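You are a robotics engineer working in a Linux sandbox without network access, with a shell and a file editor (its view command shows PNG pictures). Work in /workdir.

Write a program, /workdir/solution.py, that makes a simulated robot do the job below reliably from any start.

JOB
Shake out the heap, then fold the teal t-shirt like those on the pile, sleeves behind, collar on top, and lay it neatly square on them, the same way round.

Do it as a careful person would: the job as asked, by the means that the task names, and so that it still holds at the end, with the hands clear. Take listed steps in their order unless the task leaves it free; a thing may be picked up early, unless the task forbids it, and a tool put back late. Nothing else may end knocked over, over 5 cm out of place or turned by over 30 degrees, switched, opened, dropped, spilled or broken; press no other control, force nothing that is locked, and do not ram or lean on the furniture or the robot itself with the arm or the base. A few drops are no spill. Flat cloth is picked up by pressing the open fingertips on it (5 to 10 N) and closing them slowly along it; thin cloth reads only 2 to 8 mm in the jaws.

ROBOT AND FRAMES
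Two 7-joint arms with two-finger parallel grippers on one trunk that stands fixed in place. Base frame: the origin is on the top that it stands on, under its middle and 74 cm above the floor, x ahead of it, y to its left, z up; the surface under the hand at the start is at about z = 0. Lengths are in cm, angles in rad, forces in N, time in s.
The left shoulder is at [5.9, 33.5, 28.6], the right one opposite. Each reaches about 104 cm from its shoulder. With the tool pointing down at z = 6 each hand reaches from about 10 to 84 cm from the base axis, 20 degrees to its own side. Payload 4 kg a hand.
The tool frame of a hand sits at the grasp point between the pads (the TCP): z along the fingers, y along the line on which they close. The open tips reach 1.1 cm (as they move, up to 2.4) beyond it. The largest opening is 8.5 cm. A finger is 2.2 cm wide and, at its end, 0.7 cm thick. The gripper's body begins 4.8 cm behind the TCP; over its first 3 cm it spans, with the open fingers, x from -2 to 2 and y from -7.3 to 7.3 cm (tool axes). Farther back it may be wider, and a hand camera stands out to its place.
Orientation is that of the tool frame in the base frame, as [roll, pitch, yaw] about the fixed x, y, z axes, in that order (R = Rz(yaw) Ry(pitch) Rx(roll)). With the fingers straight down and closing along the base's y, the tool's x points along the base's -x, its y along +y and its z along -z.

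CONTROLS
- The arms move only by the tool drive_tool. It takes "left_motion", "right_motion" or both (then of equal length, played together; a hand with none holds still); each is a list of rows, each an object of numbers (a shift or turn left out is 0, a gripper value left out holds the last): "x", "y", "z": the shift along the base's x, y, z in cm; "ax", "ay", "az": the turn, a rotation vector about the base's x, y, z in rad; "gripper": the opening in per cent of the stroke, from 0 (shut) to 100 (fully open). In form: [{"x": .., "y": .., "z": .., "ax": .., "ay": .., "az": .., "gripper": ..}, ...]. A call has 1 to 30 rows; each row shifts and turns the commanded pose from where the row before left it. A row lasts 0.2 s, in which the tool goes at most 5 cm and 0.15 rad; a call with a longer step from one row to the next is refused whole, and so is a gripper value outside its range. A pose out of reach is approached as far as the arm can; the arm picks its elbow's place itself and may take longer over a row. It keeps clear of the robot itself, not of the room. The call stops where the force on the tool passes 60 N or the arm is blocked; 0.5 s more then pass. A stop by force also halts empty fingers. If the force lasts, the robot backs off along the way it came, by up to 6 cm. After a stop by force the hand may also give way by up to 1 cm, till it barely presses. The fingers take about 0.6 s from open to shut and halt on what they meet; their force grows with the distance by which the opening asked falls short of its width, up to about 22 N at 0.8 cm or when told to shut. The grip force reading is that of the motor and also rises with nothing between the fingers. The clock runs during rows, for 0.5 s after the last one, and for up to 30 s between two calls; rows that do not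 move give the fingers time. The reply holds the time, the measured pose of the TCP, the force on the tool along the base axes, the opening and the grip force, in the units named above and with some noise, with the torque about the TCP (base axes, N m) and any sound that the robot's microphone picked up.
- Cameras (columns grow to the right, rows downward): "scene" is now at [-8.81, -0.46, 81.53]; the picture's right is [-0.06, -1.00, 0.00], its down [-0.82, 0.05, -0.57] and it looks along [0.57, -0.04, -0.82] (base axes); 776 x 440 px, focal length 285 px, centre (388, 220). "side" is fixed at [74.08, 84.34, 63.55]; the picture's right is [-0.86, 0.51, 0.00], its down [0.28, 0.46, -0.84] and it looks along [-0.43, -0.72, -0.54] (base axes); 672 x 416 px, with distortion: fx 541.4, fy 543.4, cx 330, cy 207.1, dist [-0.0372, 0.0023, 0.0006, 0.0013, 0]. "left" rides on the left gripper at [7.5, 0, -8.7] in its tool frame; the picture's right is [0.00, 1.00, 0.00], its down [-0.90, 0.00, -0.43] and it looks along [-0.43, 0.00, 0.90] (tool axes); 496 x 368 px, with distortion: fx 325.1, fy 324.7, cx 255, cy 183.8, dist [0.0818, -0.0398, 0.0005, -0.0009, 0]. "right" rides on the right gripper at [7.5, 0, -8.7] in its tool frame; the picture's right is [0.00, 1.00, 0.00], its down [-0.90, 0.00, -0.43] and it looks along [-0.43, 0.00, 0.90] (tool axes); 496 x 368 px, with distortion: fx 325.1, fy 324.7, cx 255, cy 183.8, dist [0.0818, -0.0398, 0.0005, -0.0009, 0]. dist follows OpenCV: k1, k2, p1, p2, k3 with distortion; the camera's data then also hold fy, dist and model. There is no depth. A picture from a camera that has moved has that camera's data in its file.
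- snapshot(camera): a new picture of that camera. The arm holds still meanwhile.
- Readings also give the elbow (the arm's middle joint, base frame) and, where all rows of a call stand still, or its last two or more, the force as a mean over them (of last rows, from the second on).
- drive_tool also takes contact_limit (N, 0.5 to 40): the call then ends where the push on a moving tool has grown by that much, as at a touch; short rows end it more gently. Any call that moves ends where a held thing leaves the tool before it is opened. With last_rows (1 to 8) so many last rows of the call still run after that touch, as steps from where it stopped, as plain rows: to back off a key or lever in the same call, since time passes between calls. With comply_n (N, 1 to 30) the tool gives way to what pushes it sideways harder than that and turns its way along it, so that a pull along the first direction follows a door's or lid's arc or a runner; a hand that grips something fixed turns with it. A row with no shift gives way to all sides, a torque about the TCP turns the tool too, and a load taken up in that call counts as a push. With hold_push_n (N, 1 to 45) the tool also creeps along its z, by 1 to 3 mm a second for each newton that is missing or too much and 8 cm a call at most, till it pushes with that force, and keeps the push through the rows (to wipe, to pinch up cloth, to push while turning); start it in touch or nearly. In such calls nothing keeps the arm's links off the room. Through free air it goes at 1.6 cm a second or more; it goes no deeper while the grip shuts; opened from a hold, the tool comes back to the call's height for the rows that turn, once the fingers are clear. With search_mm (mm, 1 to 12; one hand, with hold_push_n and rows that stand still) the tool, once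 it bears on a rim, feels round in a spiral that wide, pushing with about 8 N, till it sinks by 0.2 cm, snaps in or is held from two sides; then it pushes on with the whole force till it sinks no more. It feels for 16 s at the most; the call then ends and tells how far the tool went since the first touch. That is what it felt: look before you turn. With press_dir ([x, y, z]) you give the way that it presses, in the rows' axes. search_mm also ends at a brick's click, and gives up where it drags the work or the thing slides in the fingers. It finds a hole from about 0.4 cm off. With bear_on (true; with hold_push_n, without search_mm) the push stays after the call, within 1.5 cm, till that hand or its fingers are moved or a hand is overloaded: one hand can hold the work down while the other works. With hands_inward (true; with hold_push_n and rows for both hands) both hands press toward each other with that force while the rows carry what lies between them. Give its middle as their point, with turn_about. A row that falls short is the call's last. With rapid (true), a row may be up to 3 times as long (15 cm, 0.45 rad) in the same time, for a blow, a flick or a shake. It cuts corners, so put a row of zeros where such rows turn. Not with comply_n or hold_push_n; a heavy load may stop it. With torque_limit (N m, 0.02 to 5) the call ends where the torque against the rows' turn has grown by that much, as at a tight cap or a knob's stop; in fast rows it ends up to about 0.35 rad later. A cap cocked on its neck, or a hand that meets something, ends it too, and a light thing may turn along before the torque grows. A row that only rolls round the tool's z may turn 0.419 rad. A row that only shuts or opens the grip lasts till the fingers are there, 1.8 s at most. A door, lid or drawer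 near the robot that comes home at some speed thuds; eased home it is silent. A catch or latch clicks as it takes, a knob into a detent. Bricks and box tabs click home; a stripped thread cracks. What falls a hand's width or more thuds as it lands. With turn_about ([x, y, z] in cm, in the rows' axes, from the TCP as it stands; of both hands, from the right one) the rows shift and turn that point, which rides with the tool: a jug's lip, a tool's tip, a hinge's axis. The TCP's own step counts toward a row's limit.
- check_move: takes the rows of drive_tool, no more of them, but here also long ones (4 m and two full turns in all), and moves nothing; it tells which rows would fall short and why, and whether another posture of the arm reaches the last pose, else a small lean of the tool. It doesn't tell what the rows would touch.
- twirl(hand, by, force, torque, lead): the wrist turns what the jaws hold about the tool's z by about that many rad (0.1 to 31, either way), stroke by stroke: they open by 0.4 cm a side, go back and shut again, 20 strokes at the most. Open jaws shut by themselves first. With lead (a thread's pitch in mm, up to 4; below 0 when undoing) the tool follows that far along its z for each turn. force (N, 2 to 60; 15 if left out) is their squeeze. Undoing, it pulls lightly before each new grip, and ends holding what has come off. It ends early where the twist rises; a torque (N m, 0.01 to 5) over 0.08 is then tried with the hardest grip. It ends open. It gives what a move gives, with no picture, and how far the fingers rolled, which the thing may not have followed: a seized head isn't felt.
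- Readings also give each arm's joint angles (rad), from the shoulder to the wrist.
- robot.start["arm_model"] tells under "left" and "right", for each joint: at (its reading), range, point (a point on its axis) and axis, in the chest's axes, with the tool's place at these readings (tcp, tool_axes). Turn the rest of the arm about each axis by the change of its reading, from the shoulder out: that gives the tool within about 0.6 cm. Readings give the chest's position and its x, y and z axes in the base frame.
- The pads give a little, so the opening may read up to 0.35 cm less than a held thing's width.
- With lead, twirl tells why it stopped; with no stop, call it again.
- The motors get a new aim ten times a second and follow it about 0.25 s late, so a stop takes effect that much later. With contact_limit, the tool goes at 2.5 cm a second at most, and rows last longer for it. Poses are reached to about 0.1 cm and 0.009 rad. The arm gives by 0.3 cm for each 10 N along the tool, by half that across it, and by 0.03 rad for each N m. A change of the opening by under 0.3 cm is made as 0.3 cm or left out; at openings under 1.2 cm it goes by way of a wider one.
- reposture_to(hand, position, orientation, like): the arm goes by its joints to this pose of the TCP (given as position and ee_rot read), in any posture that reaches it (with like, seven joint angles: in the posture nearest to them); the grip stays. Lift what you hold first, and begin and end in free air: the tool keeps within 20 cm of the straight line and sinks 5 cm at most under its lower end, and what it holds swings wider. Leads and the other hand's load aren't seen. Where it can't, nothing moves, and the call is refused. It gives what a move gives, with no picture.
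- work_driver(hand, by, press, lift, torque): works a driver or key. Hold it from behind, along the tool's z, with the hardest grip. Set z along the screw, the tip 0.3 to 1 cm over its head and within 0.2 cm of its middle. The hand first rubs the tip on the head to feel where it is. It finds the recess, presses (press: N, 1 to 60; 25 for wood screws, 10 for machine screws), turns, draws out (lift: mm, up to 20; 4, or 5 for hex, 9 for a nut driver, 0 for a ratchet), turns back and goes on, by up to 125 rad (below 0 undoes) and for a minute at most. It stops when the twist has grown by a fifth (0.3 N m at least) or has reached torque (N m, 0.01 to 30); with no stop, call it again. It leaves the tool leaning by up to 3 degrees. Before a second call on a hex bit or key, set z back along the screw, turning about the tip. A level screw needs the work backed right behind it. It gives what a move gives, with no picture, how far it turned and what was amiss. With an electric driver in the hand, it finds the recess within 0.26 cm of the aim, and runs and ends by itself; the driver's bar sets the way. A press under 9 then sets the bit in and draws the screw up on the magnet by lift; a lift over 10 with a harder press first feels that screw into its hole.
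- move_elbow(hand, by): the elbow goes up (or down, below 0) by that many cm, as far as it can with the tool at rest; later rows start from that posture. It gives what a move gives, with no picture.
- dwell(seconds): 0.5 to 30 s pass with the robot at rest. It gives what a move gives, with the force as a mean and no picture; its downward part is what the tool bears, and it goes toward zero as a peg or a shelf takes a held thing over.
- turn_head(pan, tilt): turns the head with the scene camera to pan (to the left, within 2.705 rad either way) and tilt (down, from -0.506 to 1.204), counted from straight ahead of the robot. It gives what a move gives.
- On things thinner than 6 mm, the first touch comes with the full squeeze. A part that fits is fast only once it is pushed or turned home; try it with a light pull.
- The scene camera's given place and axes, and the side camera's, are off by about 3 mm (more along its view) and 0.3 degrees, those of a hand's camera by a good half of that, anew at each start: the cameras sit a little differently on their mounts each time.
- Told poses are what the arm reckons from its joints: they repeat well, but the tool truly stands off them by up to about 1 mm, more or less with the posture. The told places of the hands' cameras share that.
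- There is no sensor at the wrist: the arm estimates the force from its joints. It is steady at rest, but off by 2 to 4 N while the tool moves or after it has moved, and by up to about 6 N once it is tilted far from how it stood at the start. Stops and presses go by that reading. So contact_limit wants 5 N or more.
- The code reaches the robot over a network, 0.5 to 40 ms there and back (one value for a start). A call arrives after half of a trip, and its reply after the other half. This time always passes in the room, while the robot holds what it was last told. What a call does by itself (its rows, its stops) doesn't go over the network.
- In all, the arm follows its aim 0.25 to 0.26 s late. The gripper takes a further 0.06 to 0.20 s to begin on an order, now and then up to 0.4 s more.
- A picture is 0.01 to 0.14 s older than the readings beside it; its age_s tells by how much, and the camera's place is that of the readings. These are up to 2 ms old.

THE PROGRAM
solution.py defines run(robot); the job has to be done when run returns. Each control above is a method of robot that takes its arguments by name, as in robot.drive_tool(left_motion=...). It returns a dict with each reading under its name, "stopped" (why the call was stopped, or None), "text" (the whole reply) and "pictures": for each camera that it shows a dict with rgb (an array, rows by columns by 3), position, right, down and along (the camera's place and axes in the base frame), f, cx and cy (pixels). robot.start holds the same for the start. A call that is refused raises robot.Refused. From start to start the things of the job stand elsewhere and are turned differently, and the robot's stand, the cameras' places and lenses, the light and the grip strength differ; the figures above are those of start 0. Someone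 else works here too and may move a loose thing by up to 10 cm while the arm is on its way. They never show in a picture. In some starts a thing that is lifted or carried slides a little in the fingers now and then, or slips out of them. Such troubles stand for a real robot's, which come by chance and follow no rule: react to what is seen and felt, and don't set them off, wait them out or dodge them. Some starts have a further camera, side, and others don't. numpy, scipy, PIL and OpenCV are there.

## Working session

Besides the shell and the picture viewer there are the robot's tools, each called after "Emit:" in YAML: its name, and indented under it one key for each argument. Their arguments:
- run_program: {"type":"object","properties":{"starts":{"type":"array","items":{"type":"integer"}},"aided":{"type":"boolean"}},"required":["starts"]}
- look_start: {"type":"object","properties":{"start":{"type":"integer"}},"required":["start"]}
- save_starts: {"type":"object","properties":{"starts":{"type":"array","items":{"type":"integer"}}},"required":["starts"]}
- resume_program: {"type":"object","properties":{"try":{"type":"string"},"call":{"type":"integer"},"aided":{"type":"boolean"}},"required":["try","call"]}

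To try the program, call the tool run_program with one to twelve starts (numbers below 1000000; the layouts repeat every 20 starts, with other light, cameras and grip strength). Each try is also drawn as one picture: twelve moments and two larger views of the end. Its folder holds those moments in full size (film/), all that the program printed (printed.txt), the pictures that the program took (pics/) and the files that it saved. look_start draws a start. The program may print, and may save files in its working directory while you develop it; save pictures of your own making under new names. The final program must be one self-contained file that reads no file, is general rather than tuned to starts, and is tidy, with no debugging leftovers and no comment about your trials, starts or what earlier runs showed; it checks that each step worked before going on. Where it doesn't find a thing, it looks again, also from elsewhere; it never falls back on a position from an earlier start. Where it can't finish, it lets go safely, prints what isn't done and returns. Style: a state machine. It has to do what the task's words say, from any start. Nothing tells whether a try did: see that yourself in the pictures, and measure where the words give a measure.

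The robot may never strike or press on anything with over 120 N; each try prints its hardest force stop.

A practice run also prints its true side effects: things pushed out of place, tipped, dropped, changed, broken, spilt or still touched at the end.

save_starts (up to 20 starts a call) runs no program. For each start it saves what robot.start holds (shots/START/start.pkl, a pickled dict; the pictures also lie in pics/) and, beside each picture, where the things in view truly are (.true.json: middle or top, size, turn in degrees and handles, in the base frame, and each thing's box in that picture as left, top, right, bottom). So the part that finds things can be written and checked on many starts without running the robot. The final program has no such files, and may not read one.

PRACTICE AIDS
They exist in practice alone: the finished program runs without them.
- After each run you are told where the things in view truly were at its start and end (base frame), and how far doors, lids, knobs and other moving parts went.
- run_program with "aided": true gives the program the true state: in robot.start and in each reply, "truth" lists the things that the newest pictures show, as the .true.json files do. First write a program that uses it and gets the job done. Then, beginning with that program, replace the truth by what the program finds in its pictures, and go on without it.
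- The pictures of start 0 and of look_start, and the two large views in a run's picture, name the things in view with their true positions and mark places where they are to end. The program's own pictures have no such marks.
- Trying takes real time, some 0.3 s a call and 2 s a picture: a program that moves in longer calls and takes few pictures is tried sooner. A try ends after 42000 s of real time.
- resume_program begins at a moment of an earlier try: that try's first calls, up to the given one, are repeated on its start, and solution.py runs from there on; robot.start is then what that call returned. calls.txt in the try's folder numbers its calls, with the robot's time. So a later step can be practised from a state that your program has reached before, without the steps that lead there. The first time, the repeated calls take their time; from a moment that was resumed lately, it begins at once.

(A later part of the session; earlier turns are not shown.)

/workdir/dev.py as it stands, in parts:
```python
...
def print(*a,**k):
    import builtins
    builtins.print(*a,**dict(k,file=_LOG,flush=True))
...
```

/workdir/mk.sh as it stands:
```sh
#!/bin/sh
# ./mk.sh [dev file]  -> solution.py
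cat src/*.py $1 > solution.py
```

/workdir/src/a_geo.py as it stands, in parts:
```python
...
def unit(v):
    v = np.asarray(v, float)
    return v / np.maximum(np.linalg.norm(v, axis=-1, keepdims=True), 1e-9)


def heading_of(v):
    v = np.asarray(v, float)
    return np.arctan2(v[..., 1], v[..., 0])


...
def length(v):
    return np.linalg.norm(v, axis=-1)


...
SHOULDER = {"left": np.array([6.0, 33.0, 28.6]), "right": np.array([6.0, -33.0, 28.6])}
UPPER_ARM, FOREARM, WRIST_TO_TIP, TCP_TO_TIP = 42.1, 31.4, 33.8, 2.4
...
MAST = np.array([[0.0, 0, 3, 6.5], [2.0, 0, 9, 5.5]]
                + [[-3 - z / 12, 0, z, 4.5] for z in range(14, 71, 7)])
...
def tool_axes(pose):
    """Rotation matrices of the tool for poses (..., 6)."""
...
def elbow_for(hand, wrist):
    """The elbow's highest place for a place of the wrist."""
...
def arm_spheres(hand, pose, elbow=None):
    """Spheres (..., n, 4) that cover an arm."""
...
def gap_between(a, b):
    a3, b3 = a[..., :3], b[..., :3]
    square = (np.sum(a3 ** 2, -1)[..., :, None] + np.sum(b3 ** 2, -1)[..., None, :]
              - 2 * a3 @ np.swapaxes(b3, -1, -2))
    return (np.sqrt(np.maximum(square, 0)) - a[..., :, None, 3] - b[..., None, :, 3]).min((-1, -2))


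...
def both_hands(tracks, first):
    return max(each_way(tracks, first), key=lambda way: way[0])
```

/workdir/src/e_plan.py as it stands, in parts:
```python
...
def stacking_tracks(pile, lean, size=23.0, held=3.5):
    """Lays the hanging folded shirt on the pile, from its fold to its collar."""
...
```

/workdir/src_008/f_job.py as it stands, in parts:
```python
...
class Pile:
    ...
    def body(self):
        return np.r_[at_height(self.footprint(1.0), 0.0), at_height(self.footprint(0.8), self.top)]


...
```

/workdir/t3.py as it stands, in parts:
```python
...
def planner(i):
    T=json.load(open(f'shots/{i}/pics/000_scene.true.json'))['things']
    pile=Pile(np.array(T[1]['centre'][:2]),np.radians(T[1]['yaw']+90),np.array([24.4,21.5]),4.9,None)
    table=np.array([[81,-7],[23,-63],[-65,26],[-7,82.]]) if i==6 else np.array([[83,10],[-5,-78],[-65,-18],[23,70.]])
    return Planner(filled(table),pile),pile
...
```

View /workdir/start0/pics/000_scene.png

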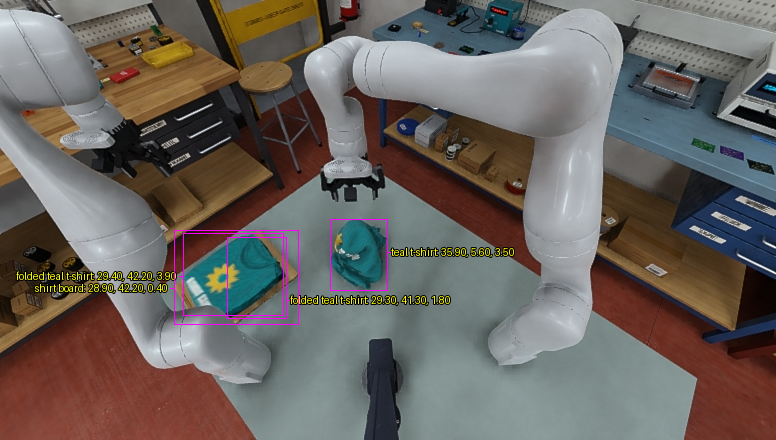

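View /workdir/v/a.png

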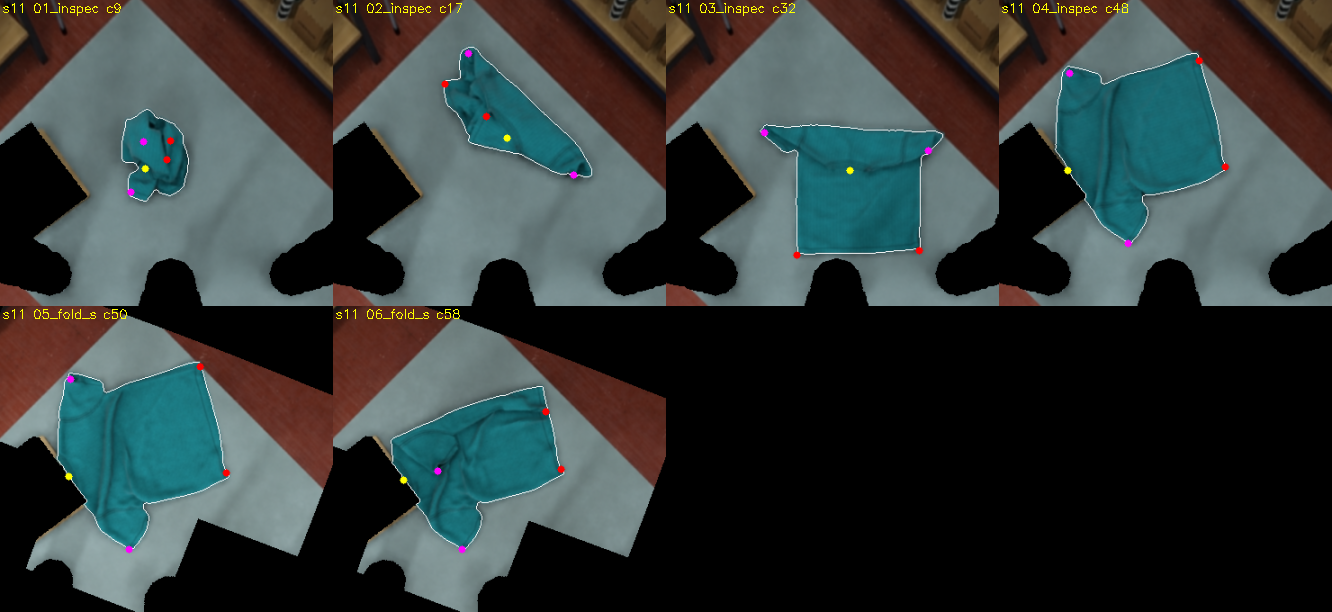

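```bash
cd /workdir; cat shots/0/pics/000_scene.true.json | head -c 2500; echo; cat sh.py; cat vis.py | head -40
```

```text
{"time_s": 0.0, "things": [{"name": "teal t-shirt", "centre": [35.9, 5.6, 3.5], "corners": [[47.5, 7.9, 0.9], [32.7, 14.3, 1.0], [23.5, 2.7, 0.4], [41.1, -3.5, 0.6]], "top_z": 12.7, "own_corners": [[30.0, 0.2, 0.2], [34.0, 6.9, 0.1], [44.1, -0.2, 0.1], [26.5, 6.5, 0.4]], "lies_open": 0.17, "neck": [46.1, 8.3, 0.2], "box": [330, 219, 387, 290]}, {"name": "folded teal t-shirt", "centre": [29.4, 42.2, 3.9], "size": [21.5, 24.4, 2.1], "yaw": -138.0, "tilt": 0, "foot_top_z": [2.9, 4.9], "box": [183, 233, 283, 315]}, {"name": "folded teal t-shirt", "centre": [29.3, 41.3, 1.8], "size": [21.5, 24.4, 2.1], "yaw": -139.0, "tilt": 0, "foot_top_z": [0.6, 3.0], "box": [227, 237, 286, 318]}, {"name": "shirt board", "centre": [28.9, 42.2, 0.4], "size": [23.0, 28.5, 0.8], "yaw": -139.0, "tilt": 0, "foot_top_z": [0.0, 0.8], "box": [174, 230, 298, 324]}]}
import sys,glob
from vis import *
# sh.py run cam-filter ncols scale [idx...]
d=sys.argv[1]; fs=sorted(glob.glob(f'runs/{d}/pics/*.png'))
fs=[f for f in fs if any(k in f.split('/')[-1] for k in sys.argv[2].split(',')) and '/000_' not in f]
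sc=float(sys.argv[4]); ims=[]
for f in fs:
    im=load(f)['rgb']
    im=cv2.resize(im,None,fx=sc,fy=sc,interpolation=cv2.INTER_AREA if sc<1 else cv2.INTER_CUBIC)
    cv2.putText(im,f.split('/')[-1][:-4],(2,14),0,0.5,(255,255,0),1); ims.append(im)
save('v/a.png',sheet(ims,int(sys.argv[3])))
import numpy as np, cv2, pickle, json
from PIL import Image
def project(cam,P):
    P=np.asarray(P,float); d=P-np.asarray(cam['position'])
    x=d@np.asarray(cam['right']); y=d@np.asarray(cam['down']); z=d@np.asarray(cam['along'])
    ok=z>1; z=np.where(ok,z,1)
    x=x/z;y=y/z
    if cam.get('dist') is not None:
        k1,k2,p1,p2,k3=cam['dist']; r2=x*x+y*y
        ok&=r2<1.3
        f=1+k1*r2+k2*r2**2+k3*r2**3
        x,y=x*f+2*p1*x*y+p2*(r2+2*x*x), y*f+p1*(r2+2*y*y)+2*p2*x*y
    u=cam['cx']+cam['f']*x; v=cam['cy']+cam.get('fy',cam['f'])*y
    return np.where(ok,u,-1e4),np.where(ok,v,-1e4)
def ortho(cam,x0,x1,y0,y1,s=5,z=0):
    # up = +x, left = +y
    xs=np.arange(x1,x0,-1/s); ys=np.arange(y1,y0,-1/s)
    X,Y=np.meshgrid(xs,ys,indexing='ij')
    u,v=project(cam,np.stack([X,Y,np.full_like(X,z)],-1))
    return cv2.remap(cam['rgb'],u.astype(np.float32),v.astype(np.float32),cv2.INTER_CUBIC)
def grid(im,x1,y1,s,step=10):
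    im=im.copy()
    H,W=im.shape[:2]
    for x in range(int(np.floor(x1/step))*step,int(x1-H/s),-step):
        r=int((x1-x)*s); im[r,::4]=(255,255,0); cv2.putText(im,str(x),(0,r),0,0.35,(255,255,0))
    for y in range(int(np.floor(y1/step))*step,int(y1-W/s),-step):
        c=int((y1-y)*s); im[::4,c]=(255,255,0); cv2.putText(im,str(y),(c,10),0,0.35,(255,255,0))
    return im
def load(p):
    c=json.load(open(p.replace('.png','.json')))
    c['rgb']=np.array(Image.open(p).convert('RGB')); return c
def sheet(ims,n):
    h=max(i.shape[0] for i in ims); w=max(i.shape[1] for i in ims)
    W=np.zeros((h*((len(ims)+n-1)//n),w*n,3),np.uint8)
    for k,i in enumerate(ims):
        if i.ndim==2: i=np.dstack([i]*3)
        W[k//n*h:k//n*h+i.shape[0],k%n*w:k%n*w+i.shape[1]]=i
    return W
def save(p,im): Image.fromarray(im).save(p)
```

```bash
cd /workdir; cat > t6.py <<'E'
from t3 import *
def parts(paths):
    bodies=[];out={}
    for hand, path in paths.items():
        axes = tool_axes(path); wrist = path[..., :3] - WRIST_TO_TIP * axes[..., 2]; elbow = elbow_for(hand, wrist)
        span = length(wrist - SHOULDER[hand]); fore = np.einsum("...i,...ij->...j", unit(wrist - elbow), axes)
        bend, roll = np.arccos(np.clip(fore[..., 2], -1, 1)), heading_of(fore); body = arm_spheres(hand, path, elbow); bodies.append(body)
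        o = np.minimum(length(wrist[..., :2] - SHOULDER[hand][:2]), length(path[..., :2] - SHOULDER[hand][:2]))
        for k,v in dict(near=span-24.6,far=2*(72.5-span),bend=25*(2-bend),out=o-17,roll=15*(2.95-np.abs(np.unwrap(roll))),mast=gap_between(body[..., 4:, :], MAST),own=gap_between(body[..., 15:, :], body[..., :4, :])-1).items(): out[hand[0]+k]=v
    if len(bodies)==2: out['arms']=gap_between(*bodies)-2
    return {k:np.round(v,1).tolist() for k,v in out.items() if v.min()<1}
if __name__=='__main__':
  for i in (3,0,2,13,5):
    P,pile=planner(i); print(i,pile.middle,round(np.degrees(pile.collar)))
    for l in (0.6,0.8,1.0):
        m,paths=both_hands(stacking_tracks(pile,l),P.first); print('  ',l,round(m,1),parts(paths))
  print({h:p.round(1).tolist() for h,p in paths.items()})
E
python t6.py
```

```text
3 [29.  39.8] -52
   0.6 -1.8 {'arms': [-1.6, -1.3, 2.6, 3.0, 3.0, 3.0, 3.0, 1.0]}
   0.8 -1.5 {'arms': [-1.4, -0.8, 2.8, 2.8, 2.8, 2.8, 2.8, 1.0]}
   1.0 -1.5 {'arms': [-1.3, -0.2, 2.6, 2.6, 2.6, 2.6, 2.6, 1.0]}
0 [29.4 42.2] -48
   0.6 -1.5 {'arms': [-1.3, -0.9, 3.0, 3.0, 3.0, 3.0, 3.0, 1.0]}
   0.8 -1.0 {'arms': [-0.9, -0.1, 2.8, 2.8, 2.8, 2.8, 2.8, 1.0]}
   1.0 -0.8 {'arms': [-0.7, 0.4, 2.6, 2.6, 2.6, 2.6, 2.6, 1.0]}
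2 [29.  41.2] -32
   0.6 -1.6 {'arms': [-1.5, -0.4, 3.0, 3.0, 3.0, 3.0, 3.0, 1.0]}
   0.8 -1.6 {'arms': [-1.5, -0.0, 2.8, 2.8, 2.8, 2.8, 2.8, 1.0]}
   1.0 -1.4 {'arms': [-1.3, 0.3, 2.6, 2.6, 2.6, 2.6, 2.2, 1.0]}
13 [35.4 36.3] -54
   0.6 0.9 {}
   0.8 0.9 {}
   1.0 0.9 {}
5 [27.7 41.2] -41
   0.6 -2.0 {'arms': [-1.9, -1.6, 3.0, 3.0, 3.0, 3.0, 3.0, 1.0]}
   0.8 -2.2 {'arms': [-2.0, -0.9, 2.8, 2.8, 2.8, 2.8, 2.8, 1.0]}
   1.0 -2.5 {'arms': [-2.4, -0.7, 2.6, 2.6, 2.6, 2.6, 2.6, 1.0]}
{'left': [[23.0, 55.6, 32.9, 0.9, 0.5, 0.9], [23.0, 55.6, 25.9, 0.9, 0.5, 0.9], [29.2, 50.2, 23.5, 0.9, 0.5, 0.9], [34.4, 45.7, 18.9, 0.9, 0.5, 0.9], [37.8, 42.7, 12.9, 0.9, 0.5, 0.9], [38.9, 41.8, 8.2, 0.9, 0.5, 0.9], [41.5, 39.5, 9.2, 0.9, 0.5, 0.9], [41.9, 39.2, 15.2, 0.9, 0.2, 0.3]], 'right': [[12.8, 43.8, 32.9, 0.9, 0.8, 0.7], [12.8, 43.8, 25.9, 0.9, 0.8, 0.7], [19.0, 38.5, 23.5, 0.9, 0.8, 0.7], [24.2, 33.9, 18.9, 0.9, 0.8, 0.7], [27.6, 30.9, 12.9, 0.9, 0.8, 0.7], [28.6, 30.1, 8.2, 0.9, 0.8, 0.7], [31.3, 27.8, 9.2, 0.9, 0.8, 0.7], [31.6, 27.4, 15.2, 0.9, 0.3, 0.3]]}
```

```bash
cd /workdir; grep -n "spread_\|HANG_DEPTH" src_008/*.py | head; cat kin.py | head -50; cat runs/008_start11/printed.txt | head -5; sed -n 1,400p runs/008_start11/log.txt | grep -n "" | sed -n 38,75p | cut -c1-230
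```

```text
src_008/e_plan.py:8:            spread_opening=45, spread_inset=0.8, fold_half=10.0, hem_short=1.5, shake=1)
src_008/e_plan.py:15:HANG_DEPTH = 50.0            # of the shirt below the hands that hold one of its sides
src_008/e_plan.py:95:    return np.array([lay_track(end, way, HANG_DEPTH, heading_of(line), TUNE["drag"]) for end in (hem, cuff)])
src_008/f_job.py:165:            inward = side * left_of(line) * TUNE["spread_inset"]
src_008/f_job.py:170:            for margin, paths, first in self.ways_to_hang(grips, 34.0, HANG_DEPTH + 6):
src_008/f_job.py:287:        self.hang(paths, 10.0, TUNE["spread_opening"], 0.8)
import numpy as np
from scipy.spatial.transform import Rotation as Rot
def rotv(v): return Rot.from_rotvec(v).as_matrix()
def down(yaw):
    """tool pointing down, tool x (camera side) along heading yaw"""
    c,s=np.cos(yaw),np.sin(yaw)
    return np.array([[c,s,0],[s,-c,0],[0,0,-1.]])
def frame(z,x):
    z=np.asarray(z,float); z=z/np.linalg.norm(z); x=np.asarray(x,float); x=x-z*(x@z); x/=np.linalg.norm(x)
    return np.column_stack([x,np.cross(z,x),z])
class Arm:
    def __init__(s,m,chest):
        s.at=np.array(m['at']); s.rng=np.array(m['range']); s.pt=np.array(m['point'])+chest; s.ax=np.array(m['axis'])
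        s.ax/=np.linalg.norm(s.ax,axis=1)[:,None]
        s.tcp=np.array(m['tcp'])+chest; s.R=Rot.from_matrix(np.array(m['tool_axes']).T).as_matrix()
    def fk(s,q):
        R=np.eye(3); t=np.zeros(3); P=[];A=[]
        Rs=rotv(s.ax*(q-s.at)[:,None])
        for i in range(7):
            P.append(R@s.pt[i]+t); A.append(R@s.ax[i])
            t=t+R@(s.pt[i]-Rs[i]@s.pt[i]); R=R@Rs[i]
        return R@s.tcp+t,R@s.R,np.array(P),np.array(A)
    def ik(s,p,R,q,it=60,q0=None):
        q=np.array(q,float)
        for k in range(it):
            t,Rc,P,A=s.fk(q)
            e=np.r_[(p-t)/30,Rot.from_matrix(R@Rc.T).as_rotvec()]
            if np.abs(e).max()<1e-3 and (q0 is None or k>25): break
            J=np.vstack([np.cross(A,t-P).T/30,A.T])
            Ji=J.T@np.linalg.inv(J@J.T+1e-3*np.eye(6))
            d=Ji@e
            if q0 is not None and k<25: d+=(np.eye(7)-Ji@J)@(q0-q)*0.3
            d*=min(1,0.3/(np.abs(d).max()+1e-9))
            q=np.clip(q+d,s.rng[:,0],s.rng[:,1])
        return q,np.abs(e).max()
38:  fits ['c5.63 o0.74 e49', 'c5.81 o0.74 e11'] [27.9, -5.4] 97.4
39:  fits ['c0.49 o0.94 e9', 'c2.24 o0.84 e47', 'c2.68 o0.83 e47', 'c3.21 o0.79 e49'] [35.8, -6.0] 0.6
40:STATE spread
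41:  hang ease 5.7
42:  33 2304s clk 74.4 drive 15 ['rapid'] l[45.9, 19.6, 3.1] w3.87 F[-0.7, -1.1, -0.8] q3=-1.3 q7=1.4 r[14.1, 10.1, 3.2] w3.87 F[2.8, 0.4, 0.5] q3=0.4 q7=-0.6 
43:  34 2503s clk 78.3 drive 11 ['hold_p', 'press_'] l[45.9, 19.5, 2.8] w0.36 F[-1.4, -1.9, 7.9] q3=-1.3 q7=1.4 r[14.1, 10.2, 2.6] w0.23 F[1.9, -0.9, 6.1] q3=0.4 q7=-0.6 
44:  35 2738s clk 82.1 drive 10 ['rapid'] l[43.2, 16.5, 58.1] w0.33 F[-1.6, -0.9, -0.9] q3=-1.6 q7=0.8 r[43.2, -16.4, 58.1] w0.23 F[2.3, -0.4, -1.4] q3=0.7 q7=1.2 
45:  38 2876s clk 84.6 drive 10 ['contac'] l[43.1, 21.3, 58.1] w0.33 F[-1.7, -5.7, 0.6] q3=-1.7 q7=0.9 r[43.1, -21.2, 58.0] w0.23 F[2.0, 5.2, -2.5] q3=0.7 q7=1.3 
46:  39 3003s clk 87.1 drive 7 ['rapid'] l[43.2, 20.8, 58.1] w0.33 F[-2.5, -3.6, -0.7] q3=-1.7 q7=0.9 r[43.1, -20.7, 58.0] w0.23 F[3.4, 2.6, -2.7] q3=0.6 q7=1.3 
47:  42 snap scene [[42.6, -22.5, 55.9], [45.1, -21.4, 23.1], [44.7, 4.7, 10.6], [43.9, 20.8, 55.5]] neck [45.7, 18.2, 32.2] open 0.13 top 57.6
48:  hem hand right side 1
49:  lay -0.7 [41.0, 5.0] 120.0
50:  43 3387s clk 94.0 drive 30 [] l[55.7, 33.7, 3.3] w0.33 F[-0.8, -3.6, 0.8] q3=-1.3 q7=0.5 r[64.6, -6.0, 3.4] w0.23 F[1.2, 1.0, -0.9] q3=0.3 q7=1.5 
51:  46 3471s clk 96.7 drive 5 [] l[60.6, 35.0, 11.1] w3.83 F[-1.0, 0.0, -0.5] q3=-1.4 q7=0.6 r[69.6, -5.0, 11.2] w3.83 F[3.1, -1.5, -1.5] q3=0.3 q7=1.5 
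52:STATE inspect
53:  47 3482s clk 100.2 drive 8 ['rapid'] l[42.0, 44.2, 30.2] w8.52 F[-1.2, -0.6, -1.3] q3=-1.4 q7=-0.2 r[42.0, -44.1, 30.3] w8.52 F[1.8, -0.1, -0.9] q3=0.8 q7=0.5 
54:  48 snap scene [[65.6, -8.2, 1.0], [36.2, -15.3, 0.2], [14.8, 11.6, 0.5], [62.0, 27.8, 1.1]] neck [35.1, 28.3, 1.8] open 0.89 top 3.0
55:  shirt area 1629 long 55.8
56:  fits ['c0.66 o0.94 e4', 'c4.21 o0.79 e54'] [43.6, 9.3] 110.0
57:STATE fold_sides
58:  49 3493s clk 102.8 drive 8 ['rapid'] l[34.8, 9.7, 58.7] w8.52 F[-1.7, -0.8, -0.4] q3=-2.3 q7=-0.4 r[42.0, -44.1, 30.3] w8.52 F[1.8, -0.1, -0.8] q3=0.8 q7=0.5 
59:  50 snap left [[65.6, -8.2, 1.0], [36.2, -15.3, 0.2], [14.8, 11.6, 0.5], [62.0, 27.8, 1.1]] neck [35.1, 28.3, 1.8] open 0.89 top 3.0
60:  shirt area 1623 long 55.4
61:  fits ['c0.66 o0.94 e4', 'c4.13 o0.80 e54'] [43.2, 9.6] 108.1
62:  ease 2.2
63:  51 3553s clk 107.5 drive 12 ['rapid'] l[62.1, 27.2, 3.0] w2.68 F[-0.3, -0.6, 0.0] q3=-2.4 q7=1.7 r[65.7, -6.7, 3.0] w2.76 F[2.7, -0.3, -1.6] q3=0.2 q7=1.6 
64:  52 4011s clk 115.7 drive 10 ['hold_p', 'press_'] l[62.1, 27.2, 2.6] w0.6 F[-1.8, -0.1, 6.9] q3=-2.4 q7=1.7 r[65.8, -6.6, 2.6] w0.23 F[1.8, -0.3, 7.7] q3=0.2 q7=1.6 
65:  53 4190s clk 119.3 drive 15 [] l[37.1, 19.0, 3.3] w0.23 F[-0.6, -0.5, 0.9] q3=-2.8 q7=1.5 r[54.0, -10.5, 3.2] w0.23 F[2.3, -1.6, -0.5] q3=0.1 q7=1.6 
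66:  56 4290s clk 122.5 drive 5 [] l[32.3, 17.4, 11.3] w3.24 F[-1.0, 0.4, -2.5] q3=-1.9 q7=1.3 r[49.2, -12.0, 11.1] w3.24 F[4.3, -0.1, -2.6] q3=0.2 q7=1.6 
67:  57 4301s clk 125.2 drive 9 ['rapid'] l[34.1, 10.2, 58.6] w8.48 F[-1.7, -1.2, -0.9] q3=-0.9 q7=0.2 r[41.8, -44.1, 30.1] w8.52 F[2.7, 1.3, -1.7] q3=0.9 q7=0.5 
68:  58 snap left [[53.2, -11.6, 1.2], [37.1, -15.8, 0.2], [14.8, 11.7, 0.4], [36.7, 18.3, 1.2]] neck [34.0, 27.9, 1.5] open 0.7 top 3.6
69:  shirt area 1261 long 50.3
70:  ease 0.3
71:  59 4335s clk 128.6 drive 12 ['rapid'] l[16.8, 11.3, 2.8] w2.72 F[-1.3, -0.7, -1.4] q3=-2.0 q7=1.6 r[35.8, -15.2, 2.7] w2.68 F[4.2, -0.4, -0.2] q3=0.2 q7=1.7 
72:  60 4746s clk 136.7 drive 10 ['hold_p', 'press_'] l[16.8, 11.2, 2.6] w0.2 F[-2.2, -0.8, 6.4] q3=-2.0 q7=1.7 r[36.0, -15.2, 2.6] w0.48 F[5.2, -1.2, 6.9] q3=0.2 q7=1.7 
73:  61 4928s clk 140.8 drive 18 [] l[44.9, 20.5, 2.9] w0.2 F[-1.2, -0.5, 3.4] q3=-2.3 q7=1.7 r[44.9, -12.2, 2.8] w0.23 F[2.2, 0.9, 2.4] q3=0.2 q7=1.6 
74:  64 5028s clk 143.7 drive 5 [] l[49.6, 22.0, 10.9] w3.2 F[0.4, -0.2, 1.8] q3=-2.3 q7=1.6 r[48.8, -10.9, 8.6] w3.24 F[2.8, 0.8, 0.8] q3=-0.1 q7=1.4 
75:      TEXT ['right hand out of reach, approached as far as the arm can: row 5 (row 5: joint 6 at its end (1 is at the shoulder); short by 2.4 cm and 0.0 rad)']
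```

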